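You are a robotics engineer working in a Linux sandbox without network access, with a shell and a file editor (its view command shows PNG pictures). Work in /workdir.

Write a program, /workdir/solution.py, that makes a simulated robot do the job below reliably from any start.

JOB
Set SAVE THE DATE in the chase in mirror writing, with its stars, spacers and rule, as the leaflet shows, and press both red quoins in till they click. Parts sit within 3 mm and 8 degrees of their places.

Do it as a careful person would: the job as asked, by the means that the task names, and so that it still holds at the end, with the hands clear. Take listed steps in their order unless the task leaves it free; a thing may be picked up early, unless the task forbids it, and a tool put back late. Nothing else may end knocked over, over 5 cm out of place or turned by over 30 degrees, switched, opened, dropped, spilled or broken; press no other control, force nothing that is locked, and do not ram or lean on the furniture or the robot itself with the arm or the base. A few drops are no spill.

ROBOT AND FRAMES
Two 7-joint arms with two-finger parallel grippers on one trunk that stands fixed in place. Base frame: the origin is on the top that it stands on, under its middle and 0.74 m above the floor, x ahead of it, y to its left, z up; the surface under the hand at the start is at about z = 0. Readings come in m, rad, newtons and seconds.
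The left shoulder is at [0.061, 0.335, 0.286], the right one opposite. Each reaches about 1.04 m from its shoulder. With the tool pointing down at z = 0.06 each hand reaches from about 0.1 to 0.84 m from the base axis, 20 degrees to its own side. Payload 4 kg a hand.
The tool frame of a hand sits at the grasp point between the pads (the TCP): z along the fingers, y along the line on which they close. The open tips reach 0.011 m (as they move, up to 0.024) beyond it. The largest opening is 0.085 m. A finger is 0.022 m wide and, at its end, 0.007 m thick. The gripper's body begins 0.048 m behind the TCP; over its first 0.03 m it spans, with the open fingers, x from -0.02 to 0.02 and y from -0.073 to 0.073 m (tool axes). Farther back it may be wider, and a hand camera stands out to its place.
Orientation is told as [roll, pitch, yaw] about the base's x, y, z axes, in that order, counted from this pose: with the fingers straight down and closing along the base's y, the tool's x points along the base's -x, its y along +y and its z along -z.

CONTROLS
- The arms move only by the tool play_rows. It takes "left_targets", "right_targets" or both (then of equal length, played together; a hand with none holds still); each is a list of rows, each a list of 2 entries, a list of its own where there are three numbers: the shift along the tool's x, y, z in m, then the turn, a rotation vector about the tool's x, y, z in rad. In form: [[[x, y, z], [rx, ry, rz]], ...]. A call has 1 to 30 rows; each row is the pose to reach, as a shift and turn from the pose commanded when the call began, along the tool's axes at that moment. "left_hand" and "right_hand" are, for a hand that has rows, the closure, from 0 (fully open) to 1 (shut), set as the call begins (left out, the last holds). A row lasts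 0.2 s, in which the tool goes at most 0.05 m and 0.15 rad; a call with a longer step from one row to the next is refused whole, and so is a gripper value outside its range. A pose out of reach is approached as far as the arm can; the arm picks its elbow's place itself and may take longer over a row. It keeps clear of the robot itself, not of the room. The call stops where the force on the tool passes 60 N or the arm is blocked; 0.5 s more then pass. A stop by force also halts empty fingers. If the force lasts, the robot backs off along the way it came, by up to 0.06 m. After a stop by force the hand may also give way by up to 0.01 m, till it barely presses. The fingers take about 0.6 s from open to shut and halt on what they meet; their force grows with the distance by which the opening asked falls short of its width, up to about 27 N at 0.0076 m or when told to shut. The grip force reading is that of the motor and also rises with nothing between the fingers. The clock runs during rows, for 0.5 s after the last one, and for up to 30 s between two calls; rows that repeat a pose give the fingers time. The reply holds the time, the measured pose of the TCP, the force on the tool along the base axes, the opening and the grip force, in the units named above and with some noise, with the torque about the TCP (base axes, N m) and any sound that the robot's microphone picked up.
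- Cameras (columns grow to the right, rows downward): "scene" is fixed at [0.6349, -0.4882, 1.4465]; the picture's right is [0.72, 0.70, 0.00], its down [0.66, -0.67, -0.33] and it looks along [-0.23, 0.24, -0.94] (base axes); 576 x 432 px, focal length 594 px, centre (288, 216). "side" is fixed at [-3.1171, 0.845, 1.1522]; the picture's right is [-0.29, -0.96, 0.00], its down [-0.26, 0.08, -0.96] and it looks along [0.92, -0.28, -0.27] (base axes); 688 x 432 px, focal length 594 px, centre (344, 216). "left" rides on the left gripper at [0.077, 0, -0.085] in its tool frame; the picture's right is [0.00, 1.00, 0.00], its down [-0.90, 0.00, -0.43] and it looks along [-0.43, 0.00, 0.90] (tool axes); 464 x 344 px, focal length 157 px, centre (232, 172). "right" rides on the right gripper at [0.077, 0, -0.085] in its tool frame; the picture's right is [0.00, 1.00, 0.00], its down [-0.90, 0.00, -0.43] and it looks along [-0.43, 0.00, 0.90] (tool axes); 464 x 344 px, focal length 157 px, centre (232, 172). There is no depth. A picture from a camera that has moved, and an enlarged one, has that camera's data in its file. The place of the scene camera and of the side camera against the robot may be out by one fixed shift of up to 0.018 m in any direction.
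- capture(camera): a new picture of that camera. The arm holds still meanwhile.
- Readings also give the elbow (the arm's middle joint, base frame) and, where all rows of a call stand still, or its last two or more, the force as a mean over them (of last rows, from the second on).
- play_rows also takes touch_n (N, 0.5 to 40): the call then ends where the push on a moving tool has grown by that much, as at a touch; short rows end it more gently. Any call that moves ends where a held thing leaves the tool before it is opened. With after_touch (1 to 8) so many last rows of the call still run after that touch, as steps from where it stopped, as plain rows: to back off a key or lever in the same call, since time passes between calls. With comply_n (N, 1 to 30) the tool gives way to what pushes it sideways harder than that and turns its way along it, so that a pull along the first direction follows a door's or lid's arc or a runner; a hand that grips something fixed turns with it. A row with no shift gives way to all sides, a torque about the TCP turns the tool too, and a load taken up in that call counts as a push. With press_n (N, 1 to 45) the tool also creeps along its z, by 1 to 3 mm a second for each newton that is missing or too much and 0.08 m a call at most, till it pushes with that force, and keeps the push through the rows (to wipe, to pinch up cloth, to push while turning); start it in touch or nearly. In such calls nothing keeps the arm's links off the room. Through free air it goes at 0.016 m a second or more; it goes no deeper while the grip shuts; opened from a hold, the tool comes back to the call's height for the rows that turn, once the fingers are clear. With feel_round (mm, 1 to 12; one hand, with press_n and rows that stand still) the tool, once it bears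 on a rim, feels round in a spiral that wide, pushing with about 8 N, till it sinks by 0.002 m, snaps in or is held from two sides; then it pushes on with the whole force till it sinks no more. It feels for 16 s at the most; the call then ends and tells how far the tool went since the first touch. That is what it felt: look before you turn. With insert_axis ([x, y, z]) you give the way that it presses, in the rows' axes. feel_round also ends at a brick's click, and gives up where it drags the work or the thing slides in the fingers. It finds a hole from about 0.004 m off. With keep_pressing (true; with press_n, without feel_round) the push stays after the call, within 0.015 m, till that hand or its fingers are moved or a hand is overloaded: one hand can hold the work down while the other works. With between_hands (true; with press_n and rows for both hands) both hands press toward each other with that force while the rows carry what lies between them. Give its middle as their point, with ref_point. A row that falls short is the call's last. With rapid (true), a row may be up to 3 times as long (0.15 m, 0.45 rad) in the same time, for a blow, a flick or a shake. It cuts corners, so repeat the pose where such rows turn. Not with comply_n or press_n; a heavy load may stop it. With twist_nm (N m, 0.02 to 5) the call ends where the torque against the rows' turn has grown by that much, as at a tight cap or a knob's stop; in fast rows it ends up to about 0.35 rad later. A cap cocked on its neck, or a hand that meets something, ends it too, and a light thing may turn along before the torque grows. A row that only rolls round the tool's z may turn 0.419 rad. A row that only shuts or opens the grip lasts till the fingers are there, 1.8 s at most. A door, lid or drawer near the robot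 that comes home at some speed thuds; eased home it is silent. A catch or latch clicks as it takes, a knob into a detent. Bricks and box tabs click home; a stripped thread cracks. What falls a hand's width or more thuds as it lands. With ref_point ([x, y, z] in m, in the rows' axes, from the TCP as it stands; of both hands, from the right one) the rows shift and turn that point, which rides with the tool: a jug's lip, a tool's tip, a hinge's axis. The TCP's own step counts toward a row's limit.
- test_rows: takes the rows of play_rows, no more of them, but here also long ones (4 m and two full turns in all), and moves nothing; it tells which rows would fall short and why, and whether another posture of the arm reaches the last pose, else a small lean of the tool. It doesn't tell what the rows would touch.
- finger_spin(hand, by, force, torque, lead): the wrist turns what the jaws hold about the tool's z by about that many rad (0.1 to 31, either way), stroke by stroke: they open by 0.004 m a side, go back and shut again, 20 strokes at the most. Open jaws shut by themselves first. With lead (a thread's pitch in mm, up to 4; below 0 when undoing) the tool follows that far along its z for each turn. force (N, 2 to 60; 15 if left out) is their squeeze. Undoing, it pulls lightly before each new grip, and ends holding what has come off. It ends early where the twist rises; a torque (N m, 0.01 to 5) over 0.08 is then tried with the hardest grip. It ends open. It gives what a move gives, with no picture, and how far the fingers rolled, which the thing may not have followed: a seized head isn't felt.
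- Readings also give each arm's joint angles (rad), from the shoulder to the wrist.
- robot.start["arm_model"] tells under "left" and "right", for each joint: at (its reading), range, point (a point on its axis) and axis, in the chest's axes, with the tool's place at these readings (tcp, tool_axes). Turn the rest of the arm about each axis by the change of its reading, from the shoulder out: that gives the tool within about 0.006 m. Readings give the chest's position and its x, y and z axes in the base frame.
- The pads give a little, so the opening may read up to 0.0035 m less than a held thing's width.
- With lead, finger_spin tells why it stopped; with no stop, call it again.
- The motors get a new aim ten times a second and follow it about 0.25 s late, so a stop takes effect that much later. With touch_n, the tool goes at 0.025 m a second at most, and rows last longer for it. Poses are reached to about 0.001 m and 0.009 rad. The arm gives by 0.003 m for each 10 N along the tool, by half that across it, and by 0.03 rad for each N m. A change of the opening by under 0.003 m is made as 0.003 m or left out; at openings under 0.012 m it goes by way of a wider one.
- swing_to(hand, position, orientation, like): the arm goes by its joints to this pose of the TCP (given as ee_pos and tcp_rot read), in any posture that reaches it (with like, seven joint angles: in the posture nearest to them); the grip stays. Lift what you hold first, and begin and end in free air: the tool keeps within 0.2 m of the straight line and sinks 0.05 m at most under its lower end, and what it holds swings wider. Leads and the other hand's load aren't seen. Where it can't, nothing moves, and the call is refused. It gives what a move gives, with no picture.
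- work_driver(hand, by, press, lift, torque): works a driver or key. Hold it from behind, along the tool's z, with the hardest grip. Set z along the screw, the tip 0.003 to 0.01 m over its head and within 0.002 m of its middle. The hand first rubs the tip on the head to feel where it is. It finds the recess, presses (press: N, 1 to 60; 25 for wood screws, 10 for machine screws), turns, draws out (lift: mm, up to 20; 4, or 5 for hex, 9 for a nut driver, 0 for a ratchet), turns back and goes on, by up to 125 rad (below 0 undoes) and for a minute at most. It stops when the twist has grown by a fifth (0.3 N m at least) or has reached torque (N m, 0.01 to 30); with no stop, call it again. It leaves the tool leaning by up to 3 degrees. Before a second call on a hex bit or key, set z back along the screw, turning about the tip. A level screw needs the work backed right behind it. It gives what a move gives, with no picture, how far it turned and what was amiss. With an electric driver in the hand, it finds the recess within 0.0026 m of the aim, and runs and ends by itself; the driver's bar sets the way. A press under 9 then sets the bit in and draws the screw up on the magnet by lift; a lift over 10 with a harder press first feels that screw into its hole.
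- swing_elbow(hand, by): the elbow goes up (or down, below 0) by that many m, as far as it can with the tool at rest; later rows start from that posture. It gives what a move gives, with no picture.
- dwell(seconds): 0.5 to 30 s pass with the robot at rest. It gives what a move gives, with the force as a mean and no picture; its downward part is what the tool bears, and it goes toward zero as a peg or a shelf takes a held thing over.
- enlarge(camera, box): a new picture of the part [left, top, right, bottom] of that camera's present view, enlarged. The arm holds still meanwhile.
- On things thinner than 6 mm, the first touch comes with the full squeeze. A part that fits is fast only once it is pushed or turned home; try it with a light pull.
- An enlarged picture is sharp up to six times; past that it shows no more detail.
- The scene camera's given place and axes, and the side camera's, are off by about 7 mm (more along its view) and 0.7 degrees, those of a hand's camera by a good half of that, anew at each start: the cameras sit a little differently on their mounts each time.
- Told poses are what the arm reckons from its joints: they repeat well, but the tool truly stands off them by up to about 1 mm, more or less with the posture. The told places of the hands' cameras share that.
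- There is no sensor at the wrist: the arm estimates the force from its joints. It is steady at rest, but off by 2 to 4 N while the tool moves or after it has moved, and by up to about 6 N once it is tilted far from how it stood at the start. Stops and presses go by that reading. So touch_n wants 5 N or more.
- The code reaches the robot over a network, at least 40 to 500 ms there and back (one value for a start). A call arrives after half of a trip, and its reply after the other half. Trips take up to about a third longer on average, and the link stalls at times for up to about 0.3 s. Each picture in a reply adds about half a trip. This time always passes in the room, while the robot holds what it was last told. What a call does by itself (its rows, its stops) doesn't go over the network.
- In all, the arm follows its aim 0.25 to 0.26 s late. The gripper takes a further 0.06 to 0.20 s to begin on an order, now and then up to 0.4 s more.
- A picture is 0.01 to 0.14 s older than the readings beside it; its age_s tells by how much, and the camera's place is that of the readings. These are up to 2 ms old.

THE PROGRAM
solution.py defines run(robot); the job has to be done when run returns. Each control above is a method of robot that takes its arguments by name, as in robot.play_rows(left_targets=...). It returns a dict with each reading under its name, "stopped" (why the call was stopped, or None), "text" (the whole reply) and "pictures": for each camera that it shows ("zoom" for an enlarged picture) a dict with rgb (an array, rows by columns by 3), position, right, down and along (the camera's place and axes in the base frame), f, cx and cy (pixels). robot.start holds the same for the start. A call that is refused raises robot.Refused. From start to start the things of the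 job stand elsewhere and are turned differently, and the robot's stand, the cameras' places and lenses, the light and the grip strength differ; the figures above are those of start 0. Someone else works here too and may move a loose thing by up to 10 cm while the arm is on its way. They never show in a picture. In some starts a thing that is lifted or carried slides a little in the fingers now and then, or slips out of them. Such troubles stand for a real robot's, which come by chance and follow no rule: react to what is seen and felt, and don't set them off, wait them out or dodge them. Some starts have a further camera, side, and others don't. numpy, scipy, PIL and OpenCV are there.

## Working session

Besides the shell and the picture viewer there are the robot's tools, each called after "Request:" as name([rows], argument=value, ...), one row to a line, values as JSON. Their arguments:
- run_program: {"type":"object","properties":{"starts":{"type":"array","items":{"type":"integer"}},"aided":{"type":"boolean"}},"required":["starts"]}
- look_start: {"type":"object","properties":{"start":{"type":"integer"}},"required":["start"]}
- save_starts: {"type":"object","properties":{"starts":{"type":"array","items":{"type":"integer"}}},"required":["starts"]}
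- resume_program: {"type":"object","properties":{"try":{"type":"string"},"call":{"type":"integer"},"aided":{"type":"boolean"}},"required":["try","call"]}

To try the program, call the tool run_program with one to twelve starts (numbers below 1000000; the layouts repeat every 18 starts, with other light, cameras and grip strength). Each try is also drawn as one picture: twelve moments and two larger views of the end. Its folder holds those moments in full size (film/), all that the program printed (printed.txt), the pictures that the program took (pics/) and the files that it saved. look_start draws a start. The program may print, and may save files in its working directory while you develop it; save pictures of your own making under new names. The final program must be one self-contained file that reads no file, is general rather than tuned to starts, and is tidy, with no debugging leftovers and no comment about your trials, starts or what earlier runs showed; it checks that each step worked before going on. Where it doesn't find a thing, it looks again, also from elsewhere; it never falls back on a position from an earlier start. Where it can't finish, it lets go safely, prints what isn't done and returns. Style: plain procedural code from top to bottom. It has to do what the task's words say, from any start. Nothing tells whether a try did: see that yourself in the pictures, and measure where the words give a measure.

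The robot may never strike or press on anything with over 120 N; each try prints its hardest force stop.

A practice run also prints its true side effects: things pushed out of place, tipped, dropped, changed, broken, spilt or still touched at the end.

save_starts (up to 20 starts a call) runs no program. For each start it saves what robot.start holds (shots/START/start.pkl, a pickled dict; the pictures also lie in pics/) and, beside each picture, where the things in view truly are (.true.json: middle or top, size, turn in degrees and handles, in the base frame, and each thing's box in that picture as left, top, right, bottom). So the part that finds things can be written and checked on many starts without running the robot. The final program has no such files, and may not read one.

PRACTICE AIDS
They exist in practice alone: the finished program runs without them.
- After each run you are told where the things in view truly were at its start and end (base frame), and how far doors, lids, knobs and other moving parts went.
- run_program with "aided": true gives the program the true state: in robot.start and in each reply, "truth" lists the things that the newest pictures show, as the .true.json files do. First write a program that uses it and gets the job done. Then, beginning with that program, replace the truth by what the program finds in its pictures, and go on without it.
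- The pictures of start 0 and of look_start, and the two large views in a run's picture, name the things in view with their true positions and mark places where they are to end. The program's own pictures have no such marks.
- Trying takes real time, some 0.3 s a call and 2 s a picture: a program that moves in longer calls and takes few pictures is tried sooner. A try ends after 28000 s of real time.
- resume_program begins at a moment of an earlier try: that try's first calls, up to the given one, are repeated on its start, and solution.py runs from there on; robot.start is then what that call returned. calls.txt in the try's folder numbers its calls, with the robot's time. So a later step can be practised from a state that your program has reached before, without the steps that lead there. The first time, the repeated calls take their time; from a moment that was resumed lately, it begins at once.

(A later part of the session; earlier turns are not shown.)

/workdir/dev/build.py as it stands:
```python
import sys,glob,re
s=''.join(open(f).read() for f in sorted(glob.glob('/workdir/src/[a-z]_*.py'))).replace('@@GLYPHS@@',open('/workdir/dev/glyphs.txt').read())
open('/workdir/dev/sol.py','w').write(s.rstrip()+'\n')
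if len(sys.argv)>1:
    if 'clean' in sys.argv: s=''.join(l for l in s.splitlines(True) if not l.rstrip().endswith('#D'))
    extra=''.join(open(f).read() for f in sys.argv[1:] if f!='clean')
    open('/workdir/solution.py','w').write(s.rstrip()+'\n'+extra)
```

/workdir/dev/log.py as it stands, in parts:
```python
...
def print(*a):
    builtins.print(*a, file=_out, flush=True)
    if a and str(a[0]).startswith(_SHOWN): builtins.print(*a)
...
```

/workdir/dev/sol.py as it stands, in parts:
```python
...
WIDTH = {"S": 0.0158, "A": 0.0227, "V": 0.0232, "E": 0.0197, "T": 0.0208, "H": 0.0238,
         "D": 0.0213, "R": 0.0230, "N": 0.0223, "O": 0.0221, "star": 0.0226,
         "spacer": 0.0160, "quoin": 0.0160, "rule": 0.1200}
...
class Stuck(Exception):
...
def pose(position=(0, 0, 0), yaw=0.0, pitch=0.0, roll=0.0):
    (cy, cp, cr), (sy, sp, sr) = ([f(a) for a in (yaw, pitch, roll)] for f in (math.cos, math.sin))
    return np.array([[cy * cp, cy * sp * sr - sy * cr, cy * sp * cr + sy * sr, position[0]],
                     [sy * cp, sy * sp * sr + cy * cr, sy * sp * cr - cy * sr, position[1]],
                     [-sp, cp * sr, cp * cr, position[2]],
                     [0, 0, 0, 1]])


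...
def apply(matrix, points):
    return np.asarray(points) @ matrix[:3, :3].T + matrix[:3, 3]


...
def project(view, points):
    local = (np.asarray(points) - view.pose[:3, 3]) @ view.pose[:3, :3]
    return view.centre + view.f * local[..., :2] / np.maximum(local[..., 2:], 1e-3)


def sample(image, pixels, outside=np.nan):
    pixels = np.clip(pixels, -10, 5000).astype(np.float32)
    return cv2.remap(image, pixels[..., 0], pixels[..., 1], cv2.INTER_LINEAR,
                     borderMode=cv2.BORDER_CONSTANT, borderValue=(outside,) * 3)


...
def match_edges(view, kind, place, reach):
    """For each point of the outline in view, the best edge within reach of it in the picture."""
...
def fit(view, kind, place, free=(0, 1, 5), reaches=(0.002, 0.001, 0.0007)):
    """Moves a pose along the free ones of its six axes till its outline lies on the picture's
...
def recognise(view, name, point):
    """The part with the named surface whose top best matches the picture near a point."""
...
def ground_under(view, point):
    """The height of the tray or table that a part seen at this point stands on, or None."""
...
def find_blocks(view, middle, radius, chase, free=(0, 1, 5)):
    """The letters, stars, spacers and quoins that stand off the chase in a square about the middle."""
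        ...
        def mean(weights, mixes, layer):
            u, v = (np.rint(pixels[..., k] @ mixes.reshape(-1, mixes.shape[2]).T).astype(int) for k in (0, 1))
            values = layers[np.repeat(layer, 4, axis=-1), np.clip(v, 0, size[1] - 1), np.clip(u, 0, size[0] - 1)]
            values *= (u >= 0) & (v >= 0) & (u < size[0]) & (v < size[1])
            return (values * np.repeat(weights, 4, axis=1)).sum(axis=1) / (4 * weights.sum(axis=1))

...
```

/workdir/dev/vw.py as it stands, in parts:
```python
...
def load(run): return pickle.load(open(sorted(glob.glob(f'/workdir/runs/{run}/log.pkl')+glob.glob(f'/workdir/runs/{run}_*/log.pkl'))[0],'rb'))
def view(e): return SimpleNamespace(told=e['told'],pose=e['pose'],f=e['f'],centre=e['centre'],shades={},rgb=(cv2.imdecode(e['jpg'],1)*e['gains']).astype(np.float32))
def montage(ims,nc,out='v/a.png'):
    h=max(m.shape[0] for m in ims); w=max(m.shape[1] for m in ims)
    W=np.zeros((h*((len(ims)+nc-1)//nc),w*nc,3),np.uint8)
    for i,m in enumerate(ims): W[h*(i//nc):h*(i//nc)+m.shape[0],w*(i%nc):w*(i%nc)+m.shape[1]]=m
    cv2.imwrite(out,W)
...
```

```bash
cd /workdir; grep -h -B3 "  short " runs/018_start*/log.txt | grep -v "^--\|\[pic\|mishap\|swing ref" | cut -c1-230 | awk '!s[substr($0,12,60)]++' | head -60
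```

```text
   travel right [ 0.155 -0.036  0.12 ] sag 0.000 q [1.267, 0.305, 0.012, 2.225, -0.005, 0.606, 1.524]
  489.4 right hand out of reach, approached as far as the arm can: row 9 (row 9: the arm would meet the robot's body; short by 0.014 m and 0.14 rad)
  short [0.024 0.067 0.12 ] at [0.074 0.028 0.12 ] 0.064 0.651 q [1.709, 0.396, 0.234, 2.075, -0.138, 0.688, 0.447] F [0.8, -2.1, -1.0]
   travel right [0.024 0.067 0.12 ] sag 0.004 q [1.449, 0.483, -0.286, 1.936, 0.188, 0.747, -0.661]
  short [ 0.154 -0.036  0.12 ] at [0.062 0.038 0.121] 0.118 1.118 q [1.239, 0.447, -0.428, 2.032, 0.272, 0.712, -0.175] F [-1.0, -1.2, -1.2]
   travel right [0.023 0.067 0.12 ] sag 0.004 q [1.452, 0.487, -0.286, 1.93, 0.19, 0.752, -0.661]
  short [ 0.154 -0.036  0.12 ] at [0.06  0.037 0.12 ] 0.119 1.127 q [1.271, 0.443, -0.393, 2.03, 0.253, 0.714, -0.168] F [-0.3, -0.6, -2.2]
   travel right [0.024 0.067 0.12 ] sag 0.005 q [1.457, 0.487, -0.281, 1.932, 0.194, 0.75, -0.668]
  short [ 0.155 -0.036  0.12 ] at [0.061 0.038 0.12 ] 0.119 1.125 q [1.255, 0.449, -0.417, 2.033, 0.279, 0.709, -0.194] F [-0.6, -2.2, -1.2]
   travel right [0.024 0.067 0.12 ] sag 0.003 q [1.487, 0.476, -0.237, 1.939, 0.161, 0.742, -0.639]
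  short [ 0.154 -0.036  0.12 ] at [0.061 0.037 0.12 ] 0.118 1.118 q [1.278, 0.442, -0.379, 2.032, 0.244, 0.71, -0.147] F [-1.5, 0.1, -0.9]
   travel left [ 0.195 -0.104  0.12 ] sag 0.005 q [1.518, 0.576, 0.382, 1.766, -0.281, 0.857, 0.92]
  618.7 left hand out of reach, approached as far as the arm can: row 5 (row 5: the arm would meet the robot's body; short by 0.027 m and 0.0 rad)
  short [ 0.004 -0.033  0.12 ] at [ 0.061 -0.054  0.119] 0.061 0.017 q [1.855, 0.452, 0.389, 2.004, -0.25, 0.73, 0.595] F [1.0, -1.1, 0.7]
   travel left [ 0.181 -0.21   0.21 ] sag 0.001 q [1.433, 0.654, 0.171, 1.241, -0.115, 1.258, -0.358]
  730.1 left hand out of reach, approached as far as the arm can: row 3 (row 3: the arm would meet the robot's body; short by 0.027 m and 0.105 rad)
  short [ 0.154 -0.259  0.12 ] at [ 0.161 -0.247  0.142] 0.026 0.103 q [1.508, 0.796, 0.225, 1.208, -0.176, 1.157, -0.668] F [0.4, -1.0, 0.7]
  gripped 0.0208 for 0.0208 err [[0.1, -0.5, -0.1], [-0.0, -3.2, 2.1]]
   travel right [0.339 0.257 0.087] sag 0.018 q [1.55, 0.953, 0.565, 1.244, -0.182, 0.86, -0.986]
  1917.6 right hand out of reach, approached as far as the arm can: row 6 (row 6: the arm would meet the other arm; short by 0.0 m and 0.122 rad)
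  short [0.339 0.257 0.087] at [0.34  0.257 0.087] 0.001 0.127 q [1.778, 1.052, 0.464, 1.471, 0.916, 0.728, -2.154] F [-0.3, -0.4, -0.6]
   travel right [ 0.088 -0.023  0.12 ] sag 0.000 q [1.374, 0.312, -0.127, 2.225, 0.07, 0.604, 0.627]
  short [0.039 0.136 0.12 ] at [0.079 0.008 0.119] 0.134 1.306 q [1.492, 0.36, -0.024, 2.136, 0.016, 0.642, 0.354] F [1.6, -0.4, -1.3]
   travel right [ 0.165 -0.059  0.12 ] sag 0.003 q [0.922, 0.3, -0.333, 2.262, 0.171, 0.604, -0.068]
  short [ 0.022 -0.021  0.12 ] at [ 0.073 -0.034  0.12 ] 0.053 0.005 q [1.23, 0.316, -0.363, 2.244, 0.197, 0.613, -0.422] F [0.1, 0.4, -1.6]
   travel right [0.025 0.154 0.12 ] sag 0.004 q [1.517, 0.632, -0.194, 1.632, 0.145, 0.895, -1.035]
  short [0.044 0.05  0.12 ] at [0.042 0.066 0.12 ] 0.017 0.253 q [1.199, 0.536, -0.581, 1.937, 0.405, 0.784, 0.07] F [0.2, 0.5, -1.4]
   travel right [0.155 0.064 0.12 ] sag 0.009 q [1.021, 0.52, -0.436, 1.913, 0.309, 0.775, 0.421]
  short [0.126 0.227 0.12 ] at [0.127 0.22  0.12 ] 0.008 0.085 q [1.436, 0.749, -0.016, 1.374, 0.009, 1.021, -0.913] F [0.5, -0.7, -1.0]
   travel left [ 0.195 -0.104  0.12 ] sag 0.005 q [1.52, 0.572, 0.379, 1.768, -0.276, 0.852, 0.918]
  2142.9 left hand out of reach, approached as far as the arm can: row 5 (row 5: the arm would meet the robot's body; short by 0.027 m and 0.0 rad)
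  short [ 0.004 -0.033  0.12 ] at [ 0.06  -0.055  0.12 ] 0.061 0.021 q [1.861, 0.45, 0.394, 2.0, -0.248, 0.737, 0.59] F [0.7, -1.3, -0.7]
   travel left [ 0.181 -0.21   0.21 ] sag 0.006 q [1.206, 0.679, -0.265, 1.227, 0.171, 1.26, -0.564]
  short [ 0.154 -0.259  0.12 ] at [ 0.161 -0.247  0.143] 0.027 0.098 q [1.307, 0.803, -0.176, 1.197, 0.136, 1.155, -0.883] F [0.9, -0.2, 0.8]
  gripped 0.0256 for 0.0254 err [[0.1, -0.1, -0.8], [6.1, 0.2, -5.5]]
   travel right [0.338 0.314 0.087] sag 0.020 q [1.517, 1.049, 0.56, 1.023, -0.232, 0.948, -0.864]
  short [0.338 0.314 0.087] at [0.339 0.314 0.088] 0.001 0.159 q [1.728, 1.045, 0.503, 1.347, 0.66, 0.6, -1.747] F [1.2, 0.7, -0.2]
   travel right [0.278 0.184 0.087] sag 0.000 q [1.424, 0.799, 0.11, 1.471, 0.36, 0.885, -1.738]
  short [0.278 0.184 0.087] at [0.278 0.184 0.087] 0.000 0.194 q [1.791, 0.963, 0.387, 1.475, 0.6, 0.96, -2.112] F [0.3, -0.2, 0.4]
   travel left [ 0.169 -0.106  0.12 ] sag 0.005 q [1.593, 0.564, 0.394, 1.791, -0.283, 0.838, -0.471]
  short [ 0.096 -0.218  0.12 ] at [ 0.099 -0.212  0.12 ] 0.008 0.008 q [1.702, 0.742, 0.367, 1.429, -0.291, 1.025, -0.668] F [-1.8, -0.6, -0.1]
   travel left [ 0.181 -0.21   0.21 ] sag 0.004 q [1.524, 0.663, 0.33, 1.248, -0.206, 1.267, -0.291]
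  short [ 0.096 -0.219  0.12 ] at [ 0.122 -0.217  0.147] 0.037 0.097 q [1.651, 0.721, 0.353, 1.365, -0.258, 1.101, -0.571] F [-0.3, -1.3, 0.8]
   travel left [ 0.177 -0.074  0.21 ] sag 0.004 q [1.073, 0.389, -0.293, 1.73, 0.127, 1.047, -0.583]
  short [ 0.096 -0.218  0.12 ] at [ 0.101 -0.21   0.126] 0.011 0.014 q [1.377, 0.73, -0.204, 1.414, 0.159, 1.014, -1.005] F [-0.3, -0.2, 0.4]
   travel left [ 0.192 -0.15   0.12 ] sag 0.026 q [0.915, 0.744, -0.651, 1.58, 0.513, 0.997, 0.602]
  short [ 0.043 -0.01   0.12 ] at [ 0.062 -0.027  0.12 ] 0.025 0.014 q [1.045, 0.49, -0.696, 2.061, 0.464, 0.742, 0.279] F [0.1, -1.6, -0.5]
   travel left [ 0.169 -0.108  0.12 ] sag 0.003 q [1.539, 0.564, 0.312, 1.773, -0.218, 0.843, -0.527]
  short [ 0.095 -0.22   0.12 ] at [ 0.101 -0.21   0.12 ] 0.012 0.010 q [1.676, 0.733, 0.319, 1.436, -0.248, 1.011, -0.695] F [-1.1, -0.7, -0.6]
! inspect quoin at [0.22 0.02] views 5 score 0.34 pos [0.155 0.041 0.023] up [-0.13 -0.03  0.99] strangers []
  short [0.02  0.001 0.21 ] at [ 0.028 -0.004  0.204] 0.010 0.033 q [1.241, 0.218, -0.51, 2.011, 0.138, 0.948, -1.539] F [0.8, -1.1, -1.5]
   travel right [0.155 0.064 0.12 ] sag 0.009 q [0.981, 0.522, -0.49, 1.922, 0.344, 0.773, 0.394]
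  short [0.126 0.227 0.12 ] at [0.128 0.22  0.119] 0.008 0.081 q [1.41, 0.752, -0.059, 1.37, 0.04, 1.023, -0.939] F [0.9, -2.2, -0.8]
   travel right [0.025 0.154 0.12 ] sag 0.004 q [1.473, 0.634, -0.264, 1.644, 0.202, 0.887, -1.084]
  short [0.044 0.05  0.12 ] at [0.041 0.067 0.121] 0.017 0.249 q [1.157, 0.557, -0.651, 1.927, 0.456, 0.812, 0.023] F [-0.2, -0.8, -1.7]
   travel right [ 0.182 -0.17   0.21 ] sag 0.001 q [0.934, -0.126, 0.016, 2.321, 0.002, 0.948, 0.003]
  short [ 0.095 -0.218  0.12 ] at [ 0.102 -0.21   0.129] 0.013 0.017 q [1.405, 0.721, -0.15, 1.41, 0.113, 1.019, -0.997] F [-0.6, -0.6, 1.1]
   travel right [0.155 0.064 0.12 ] sag 0.006 q [1.066, 0.504, -0.368, 1.922, 0.26, 0.757, 0.471]
  short [0.126 0.227 0.12 ] at [0.128 0.22  0.12 ] 0.008 0.081 q [1.47, 0.75, 0.045, 1.37, -0.04, 1.028, -0.88] F [1.1, -0.1, -1.0]
   travel left [ 0.169 -0.106  0.12 ] sag 0.003 q [1.538, 0.557, 0.321, 1.787, -0.234, 0.829, -0.501]
```

```bash
cd /workdir; grep -n -A22 "clock 3861.9" runs/018_start8/log.txt | cut -c1-250; echo; grep -n -A14 "clock 3663.8" runs/018_start19/log.txt | cut -c1-250; echo; grep -h "would meet" runs/018_*/log.txt | sed 's/.*the arm would meet/meet/; s/;.*//' | sort | uniq -c;  grep -h "out of reach" runs/018_*/log.txt | grep -v "would meet" | cut -c1-200 | head
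```

```text
1691:! rule: right cost 31.39 pick [-0.47  0.02] twist 0.9 clock 3861.9 relay steps 1 to [0.   0.18 0.  ] lean 1.10 twist -1.6
1692-   travel right [0.279 0.055 0.167] sag 0.027 q [0.829, 0.75, -0.675, 1.464, 0.604, 1.44, 0.264]
1693-  gripped 0.0232 for 0.0230 err [[0.0, 0.7, -2.6], [-2.6, 4.9, 0.7]]
1694-   travel right [-0.026  0.177  0.167] sag 0.010 q [1.707, 0.709, -0.401, 1.417, 0.616, 1.26, -2.192]
1695-  3890.2 right hand out of reach, approached as far as the arm can: row 5 (row 5: the arm would meet the robot's body; short by 0.0 m and 0.07 rad)
1696-  short [-0.026  0.177  0.167] at [-0.025  0.178  0.168] 0.001 0.192 q [1.731, 1.145, -0.991, 1.281, 1.374, 2.021, -2.646] F [1.6, -0.4, -1.5]
1697-! mishap at 3890.2: the arm falls short
1698-  3891.7 right hand out of reach, approached as far as the arm can: row 3 (row 3: the arm would meet the robot's body; short by 0.01 m and 0.0 rad)
1699-   travel right [-0.006  0.177  0.167] sag 0.004 q [1.731, 0.67, -0.283, 1.463, 0.55, 1.187, -2.091]
1700-  3910.7 right hand out of reach, approached as far as the arm can: row 6 (row 6: the arm would meet the robot's body; short by 0.0 m and 0.105 rad)
1701-  short [-0.006  0.177  0.167] at [-0.006  0.176  0.167] 0.001 0.112 q [1.726, 1.157, -0.963, 1.325, 1.41, 2.047, -2.656] F [0.4, -0.6, -1.5]
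1702-! mishap at 3910.7: the arm falls short
1703-  3911.7 right hand out of reach, approached as far as the arm can: row 1 (row 1: the arm would meet the robot's body; short by 0.005 m and 0.0 rad)
1704-   travel right [-0.025  0.174  0.167] sag 0.008 q [1.691, 0.667, -0.424, 1.504, 0.654, 1.18, -2.1]
1705-  3930.8 right hand out of reach, approached as far as the arm can: row 5 (row 5: the arm would meet the robot's body; short by 0.0 m and 0.07 rad)
1706-  short [-0.025  0.174  0.167] at [-0.025  0.173  0.168] 0.001 0.189 q [1.705, 1.112, -1.026, 1.433, 1.421, 1.976, -2.634] F [1.5, 0.4, -0.7]
1707-! mishap at 3930.8: the arm falls short
1708-  3932.4 right hand out of reach, approached as far as the arm can: row 4 (row 4: the arm would meet the robot's body; short by 0.009 m and 0.0 rad)
1709-! swing refused it found no way there; nothing moved
1710-  3933.8 right hand out of reach, approached as far as the arm can: row 1 (row 1: the arm would meet the robot's body; short by 0.04 m and 0.07 rad)
1711-  short [ 0.38 -0.12  0.32] at [-0.026  0.173  0.2  ] 0.515 0.998 q [1.684, 1.094, -1.105, 1.412, 1.442, 2.049, -2.594] F [-0.3, -0.7, -0.9]
1712-! mishap at 3933.8: the arm falls short
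1713-  3934.8 right hand out of reach, approached as far as the arm can: row 1 (row 1: the arm would meet the robot's body; short by 0.006 m and 0.0 rad)

1486:! quoin: right cost 7.81 pick [-0.52 -0.02] twist -2.3 clock 3663.8 relay steps 0 to [0.4   0.24  0.005] lean 1.10 twist -1.0
1487-   travel right [ 0.372 -0.225  0.087] sag 0.001 q [0.216, 0.412, 0.255, 2.382, -1.089, 0.487, -0.888]
1488-  gripped 0.0255 for 0.0254 err [[-0.9, -0.4, 0.5], [3.0, -3.5, 2.8]]
1489-   travel right [0.377 0.239 0.087] sag 0.003 q [1.356, 0.927, 0.29, 1.206, 0.117, 0.888, -1.241]
1490-  set down True [[1.0, 0.3, -0.1], [-3.2, -2.5, -0.1]] z 0.9 q [1.773, 1.265, 0.52, 1.375, 0.918, 0.791, -2.323]
1491-  3700.1 right hand out of reach, approached as far as the arm can: row 2 (row 2: the arm would meet the other arm; short by 0.013 m and 0.0 rad)
1492-  short [0.35  0.238 0.041] at [0.361 0.239 0.035] 0.013 0.002 q [1.782, 1.239, 0.482, 1.386, 0.941, 0.831, -2.339] F [0.1, -2.3, -1.1]
1493-! mishap at 3700.1: the arm falls short
1494-  3701.3 right hand out of reach, approached as far as the arm can: row 1 (row 1: the arm would meet the other arm; short by 0.012 m and 0.0 rad)
1495-  3702.5 right hand out of reach, approached as far as the arm can: row 1 (row 1: the arm would meet the other arm; short by 0.012 m and 0.0 rad)
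1496-  short [0.362 0.238 0.085] at [0.362 0.239 0.049] 0.036 0.001 q [1.77, 1.204, 0.457, 1.396, 0.969, 0.853, -2.334] F [-0.1, -1.9, -1.3]
1497-! mishap at 3702.5: the arm falls short
1498-  3703.8 right hand out of reach, approached as far as the arm can: row 1 (row 1: the arm would meet the other arm; short by 0.025 m and 0.0 rad)
1499-  3705.0 right hand out of reach, approached as far as the arm can: row 1 (row 1: the arm would meet the other arm; short by 0.012 m and 0.0 rad)
1500-  short [0.362 0.239 0.085] at [0.362 0.239 0.049] 0.036 0.000 q [1.77, 1.204, 0.457, 1.396, 0.969, 0.853, -2.334] F [0.0, -1.9, -1.2]

     61 meet the other arm
    196 meet the robot's body
  4.4 left hand out of reach, approached as far as the arm can: row 1
  13.0 right hand out of reach, approached as far as the arm can: row 1
  3.1 left hand out of reach, approached as far as the arm can: row 1
  11.4 right hand out of reach, approached as far as the arm can: row 1
  4.0 left hand out of reach, approached as far as the arm can: row 1
  14.7 right hand out of reach, approached as far as the arm can: row 1
  2490.6 right hand out of reach, approached as far as the arm can: row 1
  5.3 left hand out of reach, approached as far as the arm can: row 1
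  22.8 right hand out of reach, approached as far as the arm can: row 1
  3.5 left hand out of reach, approached as far as the arm can: row 1
```

```bash
cd /workdir; python3 - <<'EOF'
import cv2,numpy as np
a=cv2.imread('start0/pics/000_scene.png'); b=cv2.imread('start0/pics/000_side.png')
b=cv2.resize(b[100:330,220:500],None,fx=2,fy=2,interpolation=cv2.INTER_CUBIC)
W=np.zeros((max(a.shape[0],b.shape[0]),a.shape[1]+b.shape[1],3),np.uint8); W[:a.shape[0],:a.shape[1]]=a; W[:b.shape[0],a.shape[1]:]=b
cv2.imwrite('v/a.png',W)
EOF
```

```text
(no output)
```

View /workdir/v/a.png

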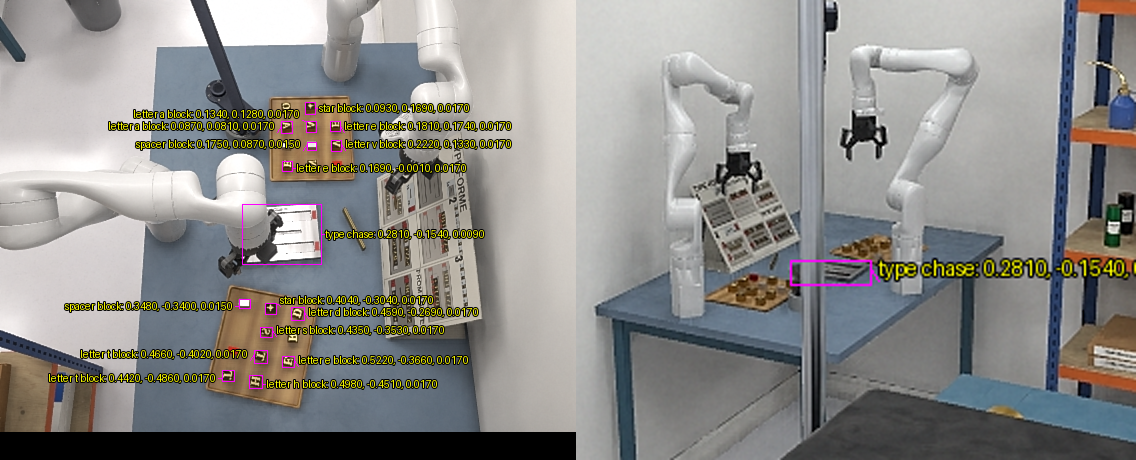

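```bash
cd /workdir; python3 - <<'EOF'
import sys; sys.path.insert(0,'dev')
from vw import *
ims=[]
for run,ids in (('018_start8',[45,46,51,56,57,62]),('018_start10',[180,181,182,190,191,195])):
    L=load(run)
    for i in ids:
        m=np.ascontiguousarray(cv2.imdecode(L[i]['jpg'],1)[...,::-1]); m=cv2.resize(m,(348,258),interpolation=cv2.INTER_AREA)
        cv2.putText(m,f"{run[9:]}:{i} {L[i]['tag']}",(3,14),0,0.5,(0,255,0),1); ims.append(m)
montage(ims,4)
EOF
```

```text
(no output)
```

View /workdir/v/a.png

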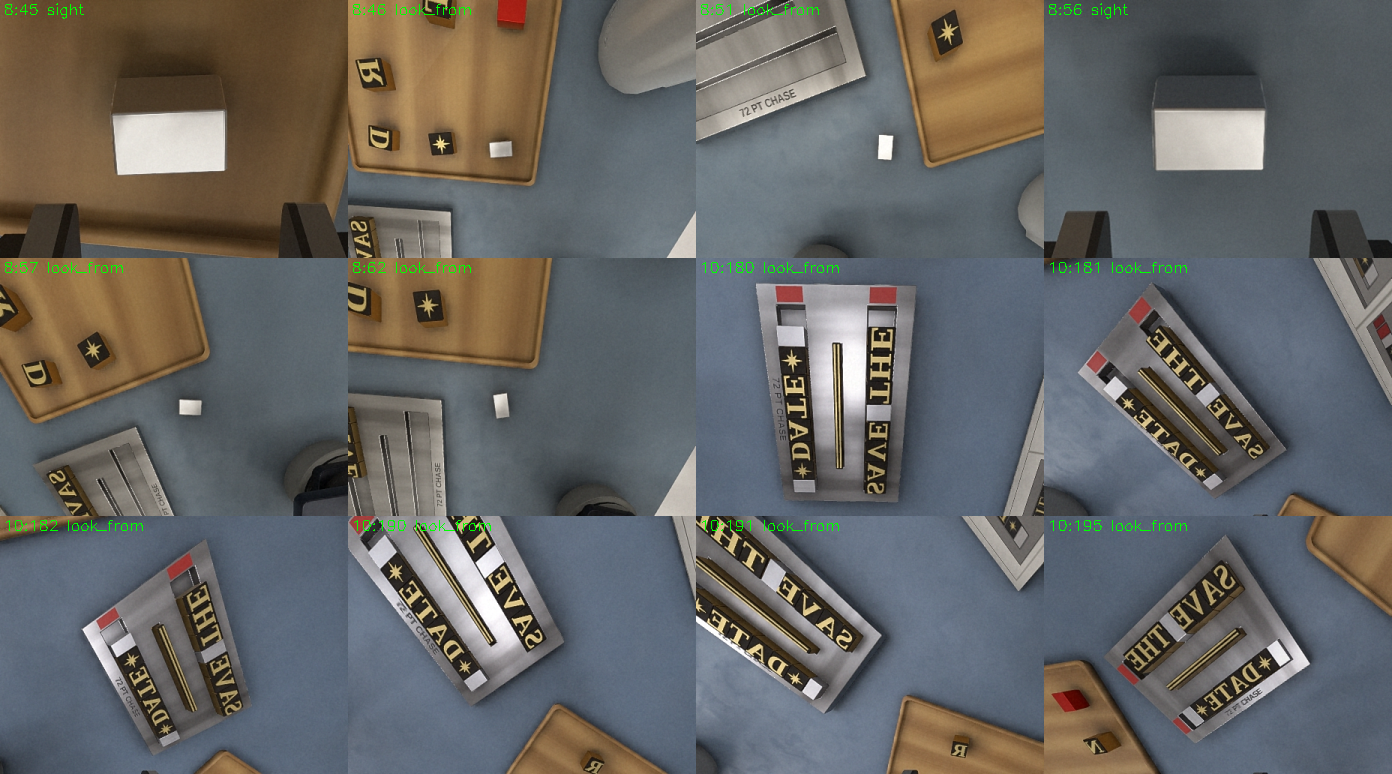

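```bash
cd /workdir; python3 dev/build.py; cat > /tmp/t.py <<'EOF'
import sys; sys.path.insert(0,'/workdir/dev')
from sol import *
import vw
L=vw.load('018_start8')
for i,p in ((45,(0.18,-0.199,0.0255)),(56,(0.16,-0.121,0.0205)),(46,(0.18,-0.199,0.0255)),(57,(0.16,-0.121,0.0205)),(62,(0.16,-0.121,0.0205))):
    v=vw.view(L[i]); p=np.array(p)
    print(i,'gains',np.round(L[i]['gains'],2),[(b.kind,np.round(b.pose[:3,3],3),round(b.score,2)) for b in find_blocks(v,p,0.04,L[i]['chase'])],'ground',ground_under(v,p))
    k,pl,lk=recognise(v,'spacer',p); f,s=fit(v,'spacer',pl)
    print('  likeness',round(lk,2),'support',round(s,2),np.round(f[:3,3],4), 'top rgb',sample(v.rgb,project(v,p[None,None]))[0,0].round(),'ground rgb',sample(v.rgb,project(v,p[None,None]+[0,0.025,-0.02]))[0,0].round())
EOF
python3 /tmp/t.py
```

```text
45 gains [0.94 0.98 1.08] [] ground 0.005
  likeness 0.93 support 0.53 [ 0.1796 -0.1998  0.0255] top rgb [215. 222. 234.] ground rgb [112.  94.  72.]
56 gains [0.94 0.98 1.08] [] ground 0.0
  likeness 0.92 support 0.35 [ 0.1597 -0.1208  0.0205] top rgb [200. 205. 214.] ground rgb [73. 83. 95.]
46 gains [0.94 0.98 1.08] [('spacer', array([ 0.18 , -0.199,  0.026]), np.float64(1.95))] ground 0.005
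  likeness 0.95 support 1.0 [ 0.1801 -0.1994  0.0255] top rgb [159. 161. 169.] ground rgb [120.  97.  66.]
57 gains [0.94 0.98 1.08] [('spacer', array([ 0.16 , -0.121,  0.021]), np.float64(1.91))] ground 0.0
  likeness 0.94 support 0.97 [ 0.1601 -0.121   0.0205] top rgb [199. 203. 213.] ground rgb [76. 86. 99.]
62 gains [0.94 0.98 1.08] [('spacer', array([ 0.159, -0.121,  0.021]), np.float64(1.89))] ground 0.0
  likeness 0.92 support 0.97 [ 0.1595 -0.1205  0.0205] top rgb [193. 196. 205.] ground rgb [ 80.  91. 104.]
```

```bash
cd /workdir; cat > /tmp/t.py <<'EOF'
import sys,glob; sys.path.insert(0,'/workdir/dev')
from sol import *
import vw
for run in sorted(glob.glob('/workdir/runs/01[78]_*')):
    L=vw.load(run.split('/')[-1]); out=[]
    for i,e in enumerate(L):
        if e['tag']!='sight' or e['points'] is None: continue
        p=np.mean(e['points'],axis=0); v=vw.view(e)
        for name in ('spacer','quoin'):
            k,pl,lk=recognise(v,name,p)
            if lk<0.8: continue
            f,s=fit(v,name,pl)
            pts,tg,nr,sc,good=match_edges(v,name,f,0.001)
            miss=((project(v,apply(f,pts))-tg)*nr).sum(axis=1)*sc
            ex=np.abs(pts[:,0])>WIDTH[name]/2-0.00025
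            out.append(f"{name[0]} lk{lk:.2f} s{s:.2f} x{np.median(miss[ex])*1000:+.2f} y{np.median(miss[~ex])*1000:+.2f}")
    print(run[-10:],' | '.join(out[:7]))
    del L
EOF
python3 /tmp/t.py
```

```text
017_start0 s lk0.95 s0.82 x+0.15 y+0.27 | s lk0.94 s1.00 x+0.12 y+0.16 | s lk0.95 s0.99 x+0.09 y+0.25 | s lk0.93 s1.00 x+0.10 y+0.14 | q lk0.94 s1.00 x-0.05 y-0.08 | q lk0.93 s1.00 x+0.05 y+0.04
17_start12 s lk0.93 s0.73 x+0.20 y+0.44 | s lk0.88 s0.96 x+0.16 y+0.19 | s lk0.95 s0.81 x+0.09 y+0.33 | q lk0.95 s1.00 x-0.06 y-0.08 | q lk0.94 s1.00 x-0.02 y-0.06
17_start13 s lk0.94 s0.89 x+0.12 y+0.15 | s lk0.92 s0.99 x+0.06 y-0.02 | s lk0.92 s0.98 x+0.08 y+0.10 | q lk0.94 s1.00 x-0.05 y-0.03 | q lk0.96 s1.00 x-0.15 y-0.05
17_start15 s lk0.92 s0.97 x+0.20 y+0.05 | s lk0.91 s0.98 x+0.12 y-0.06 | s lk0.94 s0.78 x+0.16 y+0.15 | q lk0.88 s1.00 x-0.12 y-0.04 | q lk0.95 s1.00 x-0.04 y-0.03
17_start24 s lk0.94 s0.87 x+0.15 y+0.21 | s lk0.95 s1.00 x+0.10 y-0.02 | s lk0.95 s0.86 x+0.16 y+0.27 | q lk0.94 s1.00 x-0.02 y-0.00 | q lk0.87 s1.00 x-0.08 y+0.00
017_start9 s lk0.95 s0.81 x+0.08 y+0.05 | s lk0.93 s0.90 x+0.17 y+0.08 | s lk0.95 s0.78 x+0.17 y+0.12 | q lk0.94 s1.00 x-0.06 y-0.06 | q lk0.96 s1.00 x-0.08 y-0.06
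018_start1 s lk0.94 s0.90 x+0.11 y+0.03 | s lk0.95 s0.89 x+0.12 y+0.12 | s lk0.94 s0.99 x+0.10 y-0.06 | s lk0.93 s0.98 x+0.07 y+0.21 | q lk0.88 s1.00 x-0.12 y-0.04 | q lk0.93 s1.00 x-0.06 y-0.07
18_start10 s lk0.96 s0.99 x+0.16 y+0.08 | s lk0.95 s0.98 x+0.16 y+0.06 | s lk0.93 s0.80 x+0.18 y+0.31 | s lk0.95 s0.91 x+0.08 y+0.19 | s lk0.92 s0.68 x+0.10 y+0.32 | q lk0.93 s1.00 x+0.02 y-0.06 | q lk0.96 s1.00 x-0.14 y-0.08
18_start19 s lk0.93 s0.89 x+0.21 y+0.05 | s lk0.94 s0.99 x+0.13 y-0.04 | s lk0.89 s0.96 x+0.10 y-0.01 | s lk0.95 s0.78 x+0.20 y+0.36 | q lk0.87 s1.00 x-0.12 y-0.05 | q lk0.94 s1.00 x-0.02 y-0.01 | q lk0.96 s1.00 x-0.07 y-0.00
18_start22 s lk0.95 s0.93 x+0.17 y-0.01 | s lk0.94 s0.94 x+0.14 y-0.08 | s lk0.93 s0.79 x+0.12 y+0.28 | s lk0.93 s0.95 x+0.14 y-0.04 | q lk0.90 s1.00 x-0.12 y-0.07 | q lk0.95 s1.00 x-0.05 y-0.05 | q lk0.96 s1.00 x-0.02 y-0.03
018_start5 s lk0.93 s0.98 x+0.04 y+0.19 | s lk0.93 s0.99 x+0.12 y-0.05 | s lk0.96 s1.00 x+0.06 y-0.08 | q lk0.88 s1.00 x-0.10 y-0.01 | q lk0.93 s1.00 x+0.01 y-0.04 | q lk0.96 s1.00 x-0.05 y+0.00
018_start8 s lk0.93 s0.52 x+0.36 y+0.24 | s lk0.91 s0.50 x+0.38 y+0.45 | s lk0.93 s0.99 x+0.05 y-0.01 | s lk0.92 s0.98 x+0.03 y-0.11 | s lk0.92 s0.95 x+0.19 y+0.12 | s lk0.90 s0.93 x+0.27 y+0.09
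```

```bash
cd /workdir; cat dev/dr.py; cat > dev/cases.py <<'EOF'
"inspections recorded in logs -> dev/cases/*.pkl (views, kind, point, logged result)"
import sys,re,glob,pickle,os
sys.path.insert(0,'/workdir/dev')
import vw,numpy as np
os.makedirs('/workdir/dev/cases',exist_ok=True)
for d in sorted(glob.glob(f'/workdir/runs/{sys.argv[1]}_*')):
    run=d.split('/')[-1]; L=vw.load(run); pic=0; poor=0
    for l in open(d+'/log.txt'):
        m=re.match(r'\s+\[pic (\d+)',l)
        if m: pic=int(m[1])
        m=re.match(r'! inspect (\S+) at \[(.*?)\] views (\d+) score (\S+) pos \[(.*?)\] up \[(.*?)\] strangers (.*)',l)
        if not m: continue
        s=float(m[4]); poor=poor+1 if s<0.75 else 0
        if poor>3 and s<0.62: continue
        n=int(m[3]); f=lambda t:np.array(t.split(),float)
        pickle.dump(dict(name=f'{run}_{pic}',kind=m[1],point=np.r_[f(m[2]),0.02],score=s,pos=f(m[5]),up=f(m[6]),strangers=eval(m[7]),pics=L[pic-n+1:pic+1]),open(f'/workdir/dev/cases/{run}_{pic:03d}.pkl','wb'))
    del L
EOF
python3 dev/cases.py '01[78]'; ls dev/cases | wc -l; du -sh dev/cases runs; df -h /workdir | tail -1
```

```text
import sys,pickle; sys.path.insert(0,'/workdir/dev')
from vw import *
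def drops():
    out=[]
    for s in (19,22,27,30,35):
        run=f'016_start{s}'; L=load(run); data,room,floors,trays=pickle.load(open(f'/workdir/runs/{run}/drops.pkl','rb'))
        for d in data:
            d.update(run=run,entries=[L[i] for i in d['pics']],room=room,floors=floors,trays=trays); out.append(d)
    return out
if __name__=='__main__':
    D=drops()
    for i,d in enumerate(D): print(i,d['run'],d['kind'],d['mode'],np.round(d['guess'],3),d['pics'],[e['tag'] for e in d['entries']], None if d['truth'] is None else len(d['truth']))
    print(D[0]['truth'])
207
210M	dev/cases
2.7G	runs
/dev/vda        252G  4.5G   77G   6% /
```

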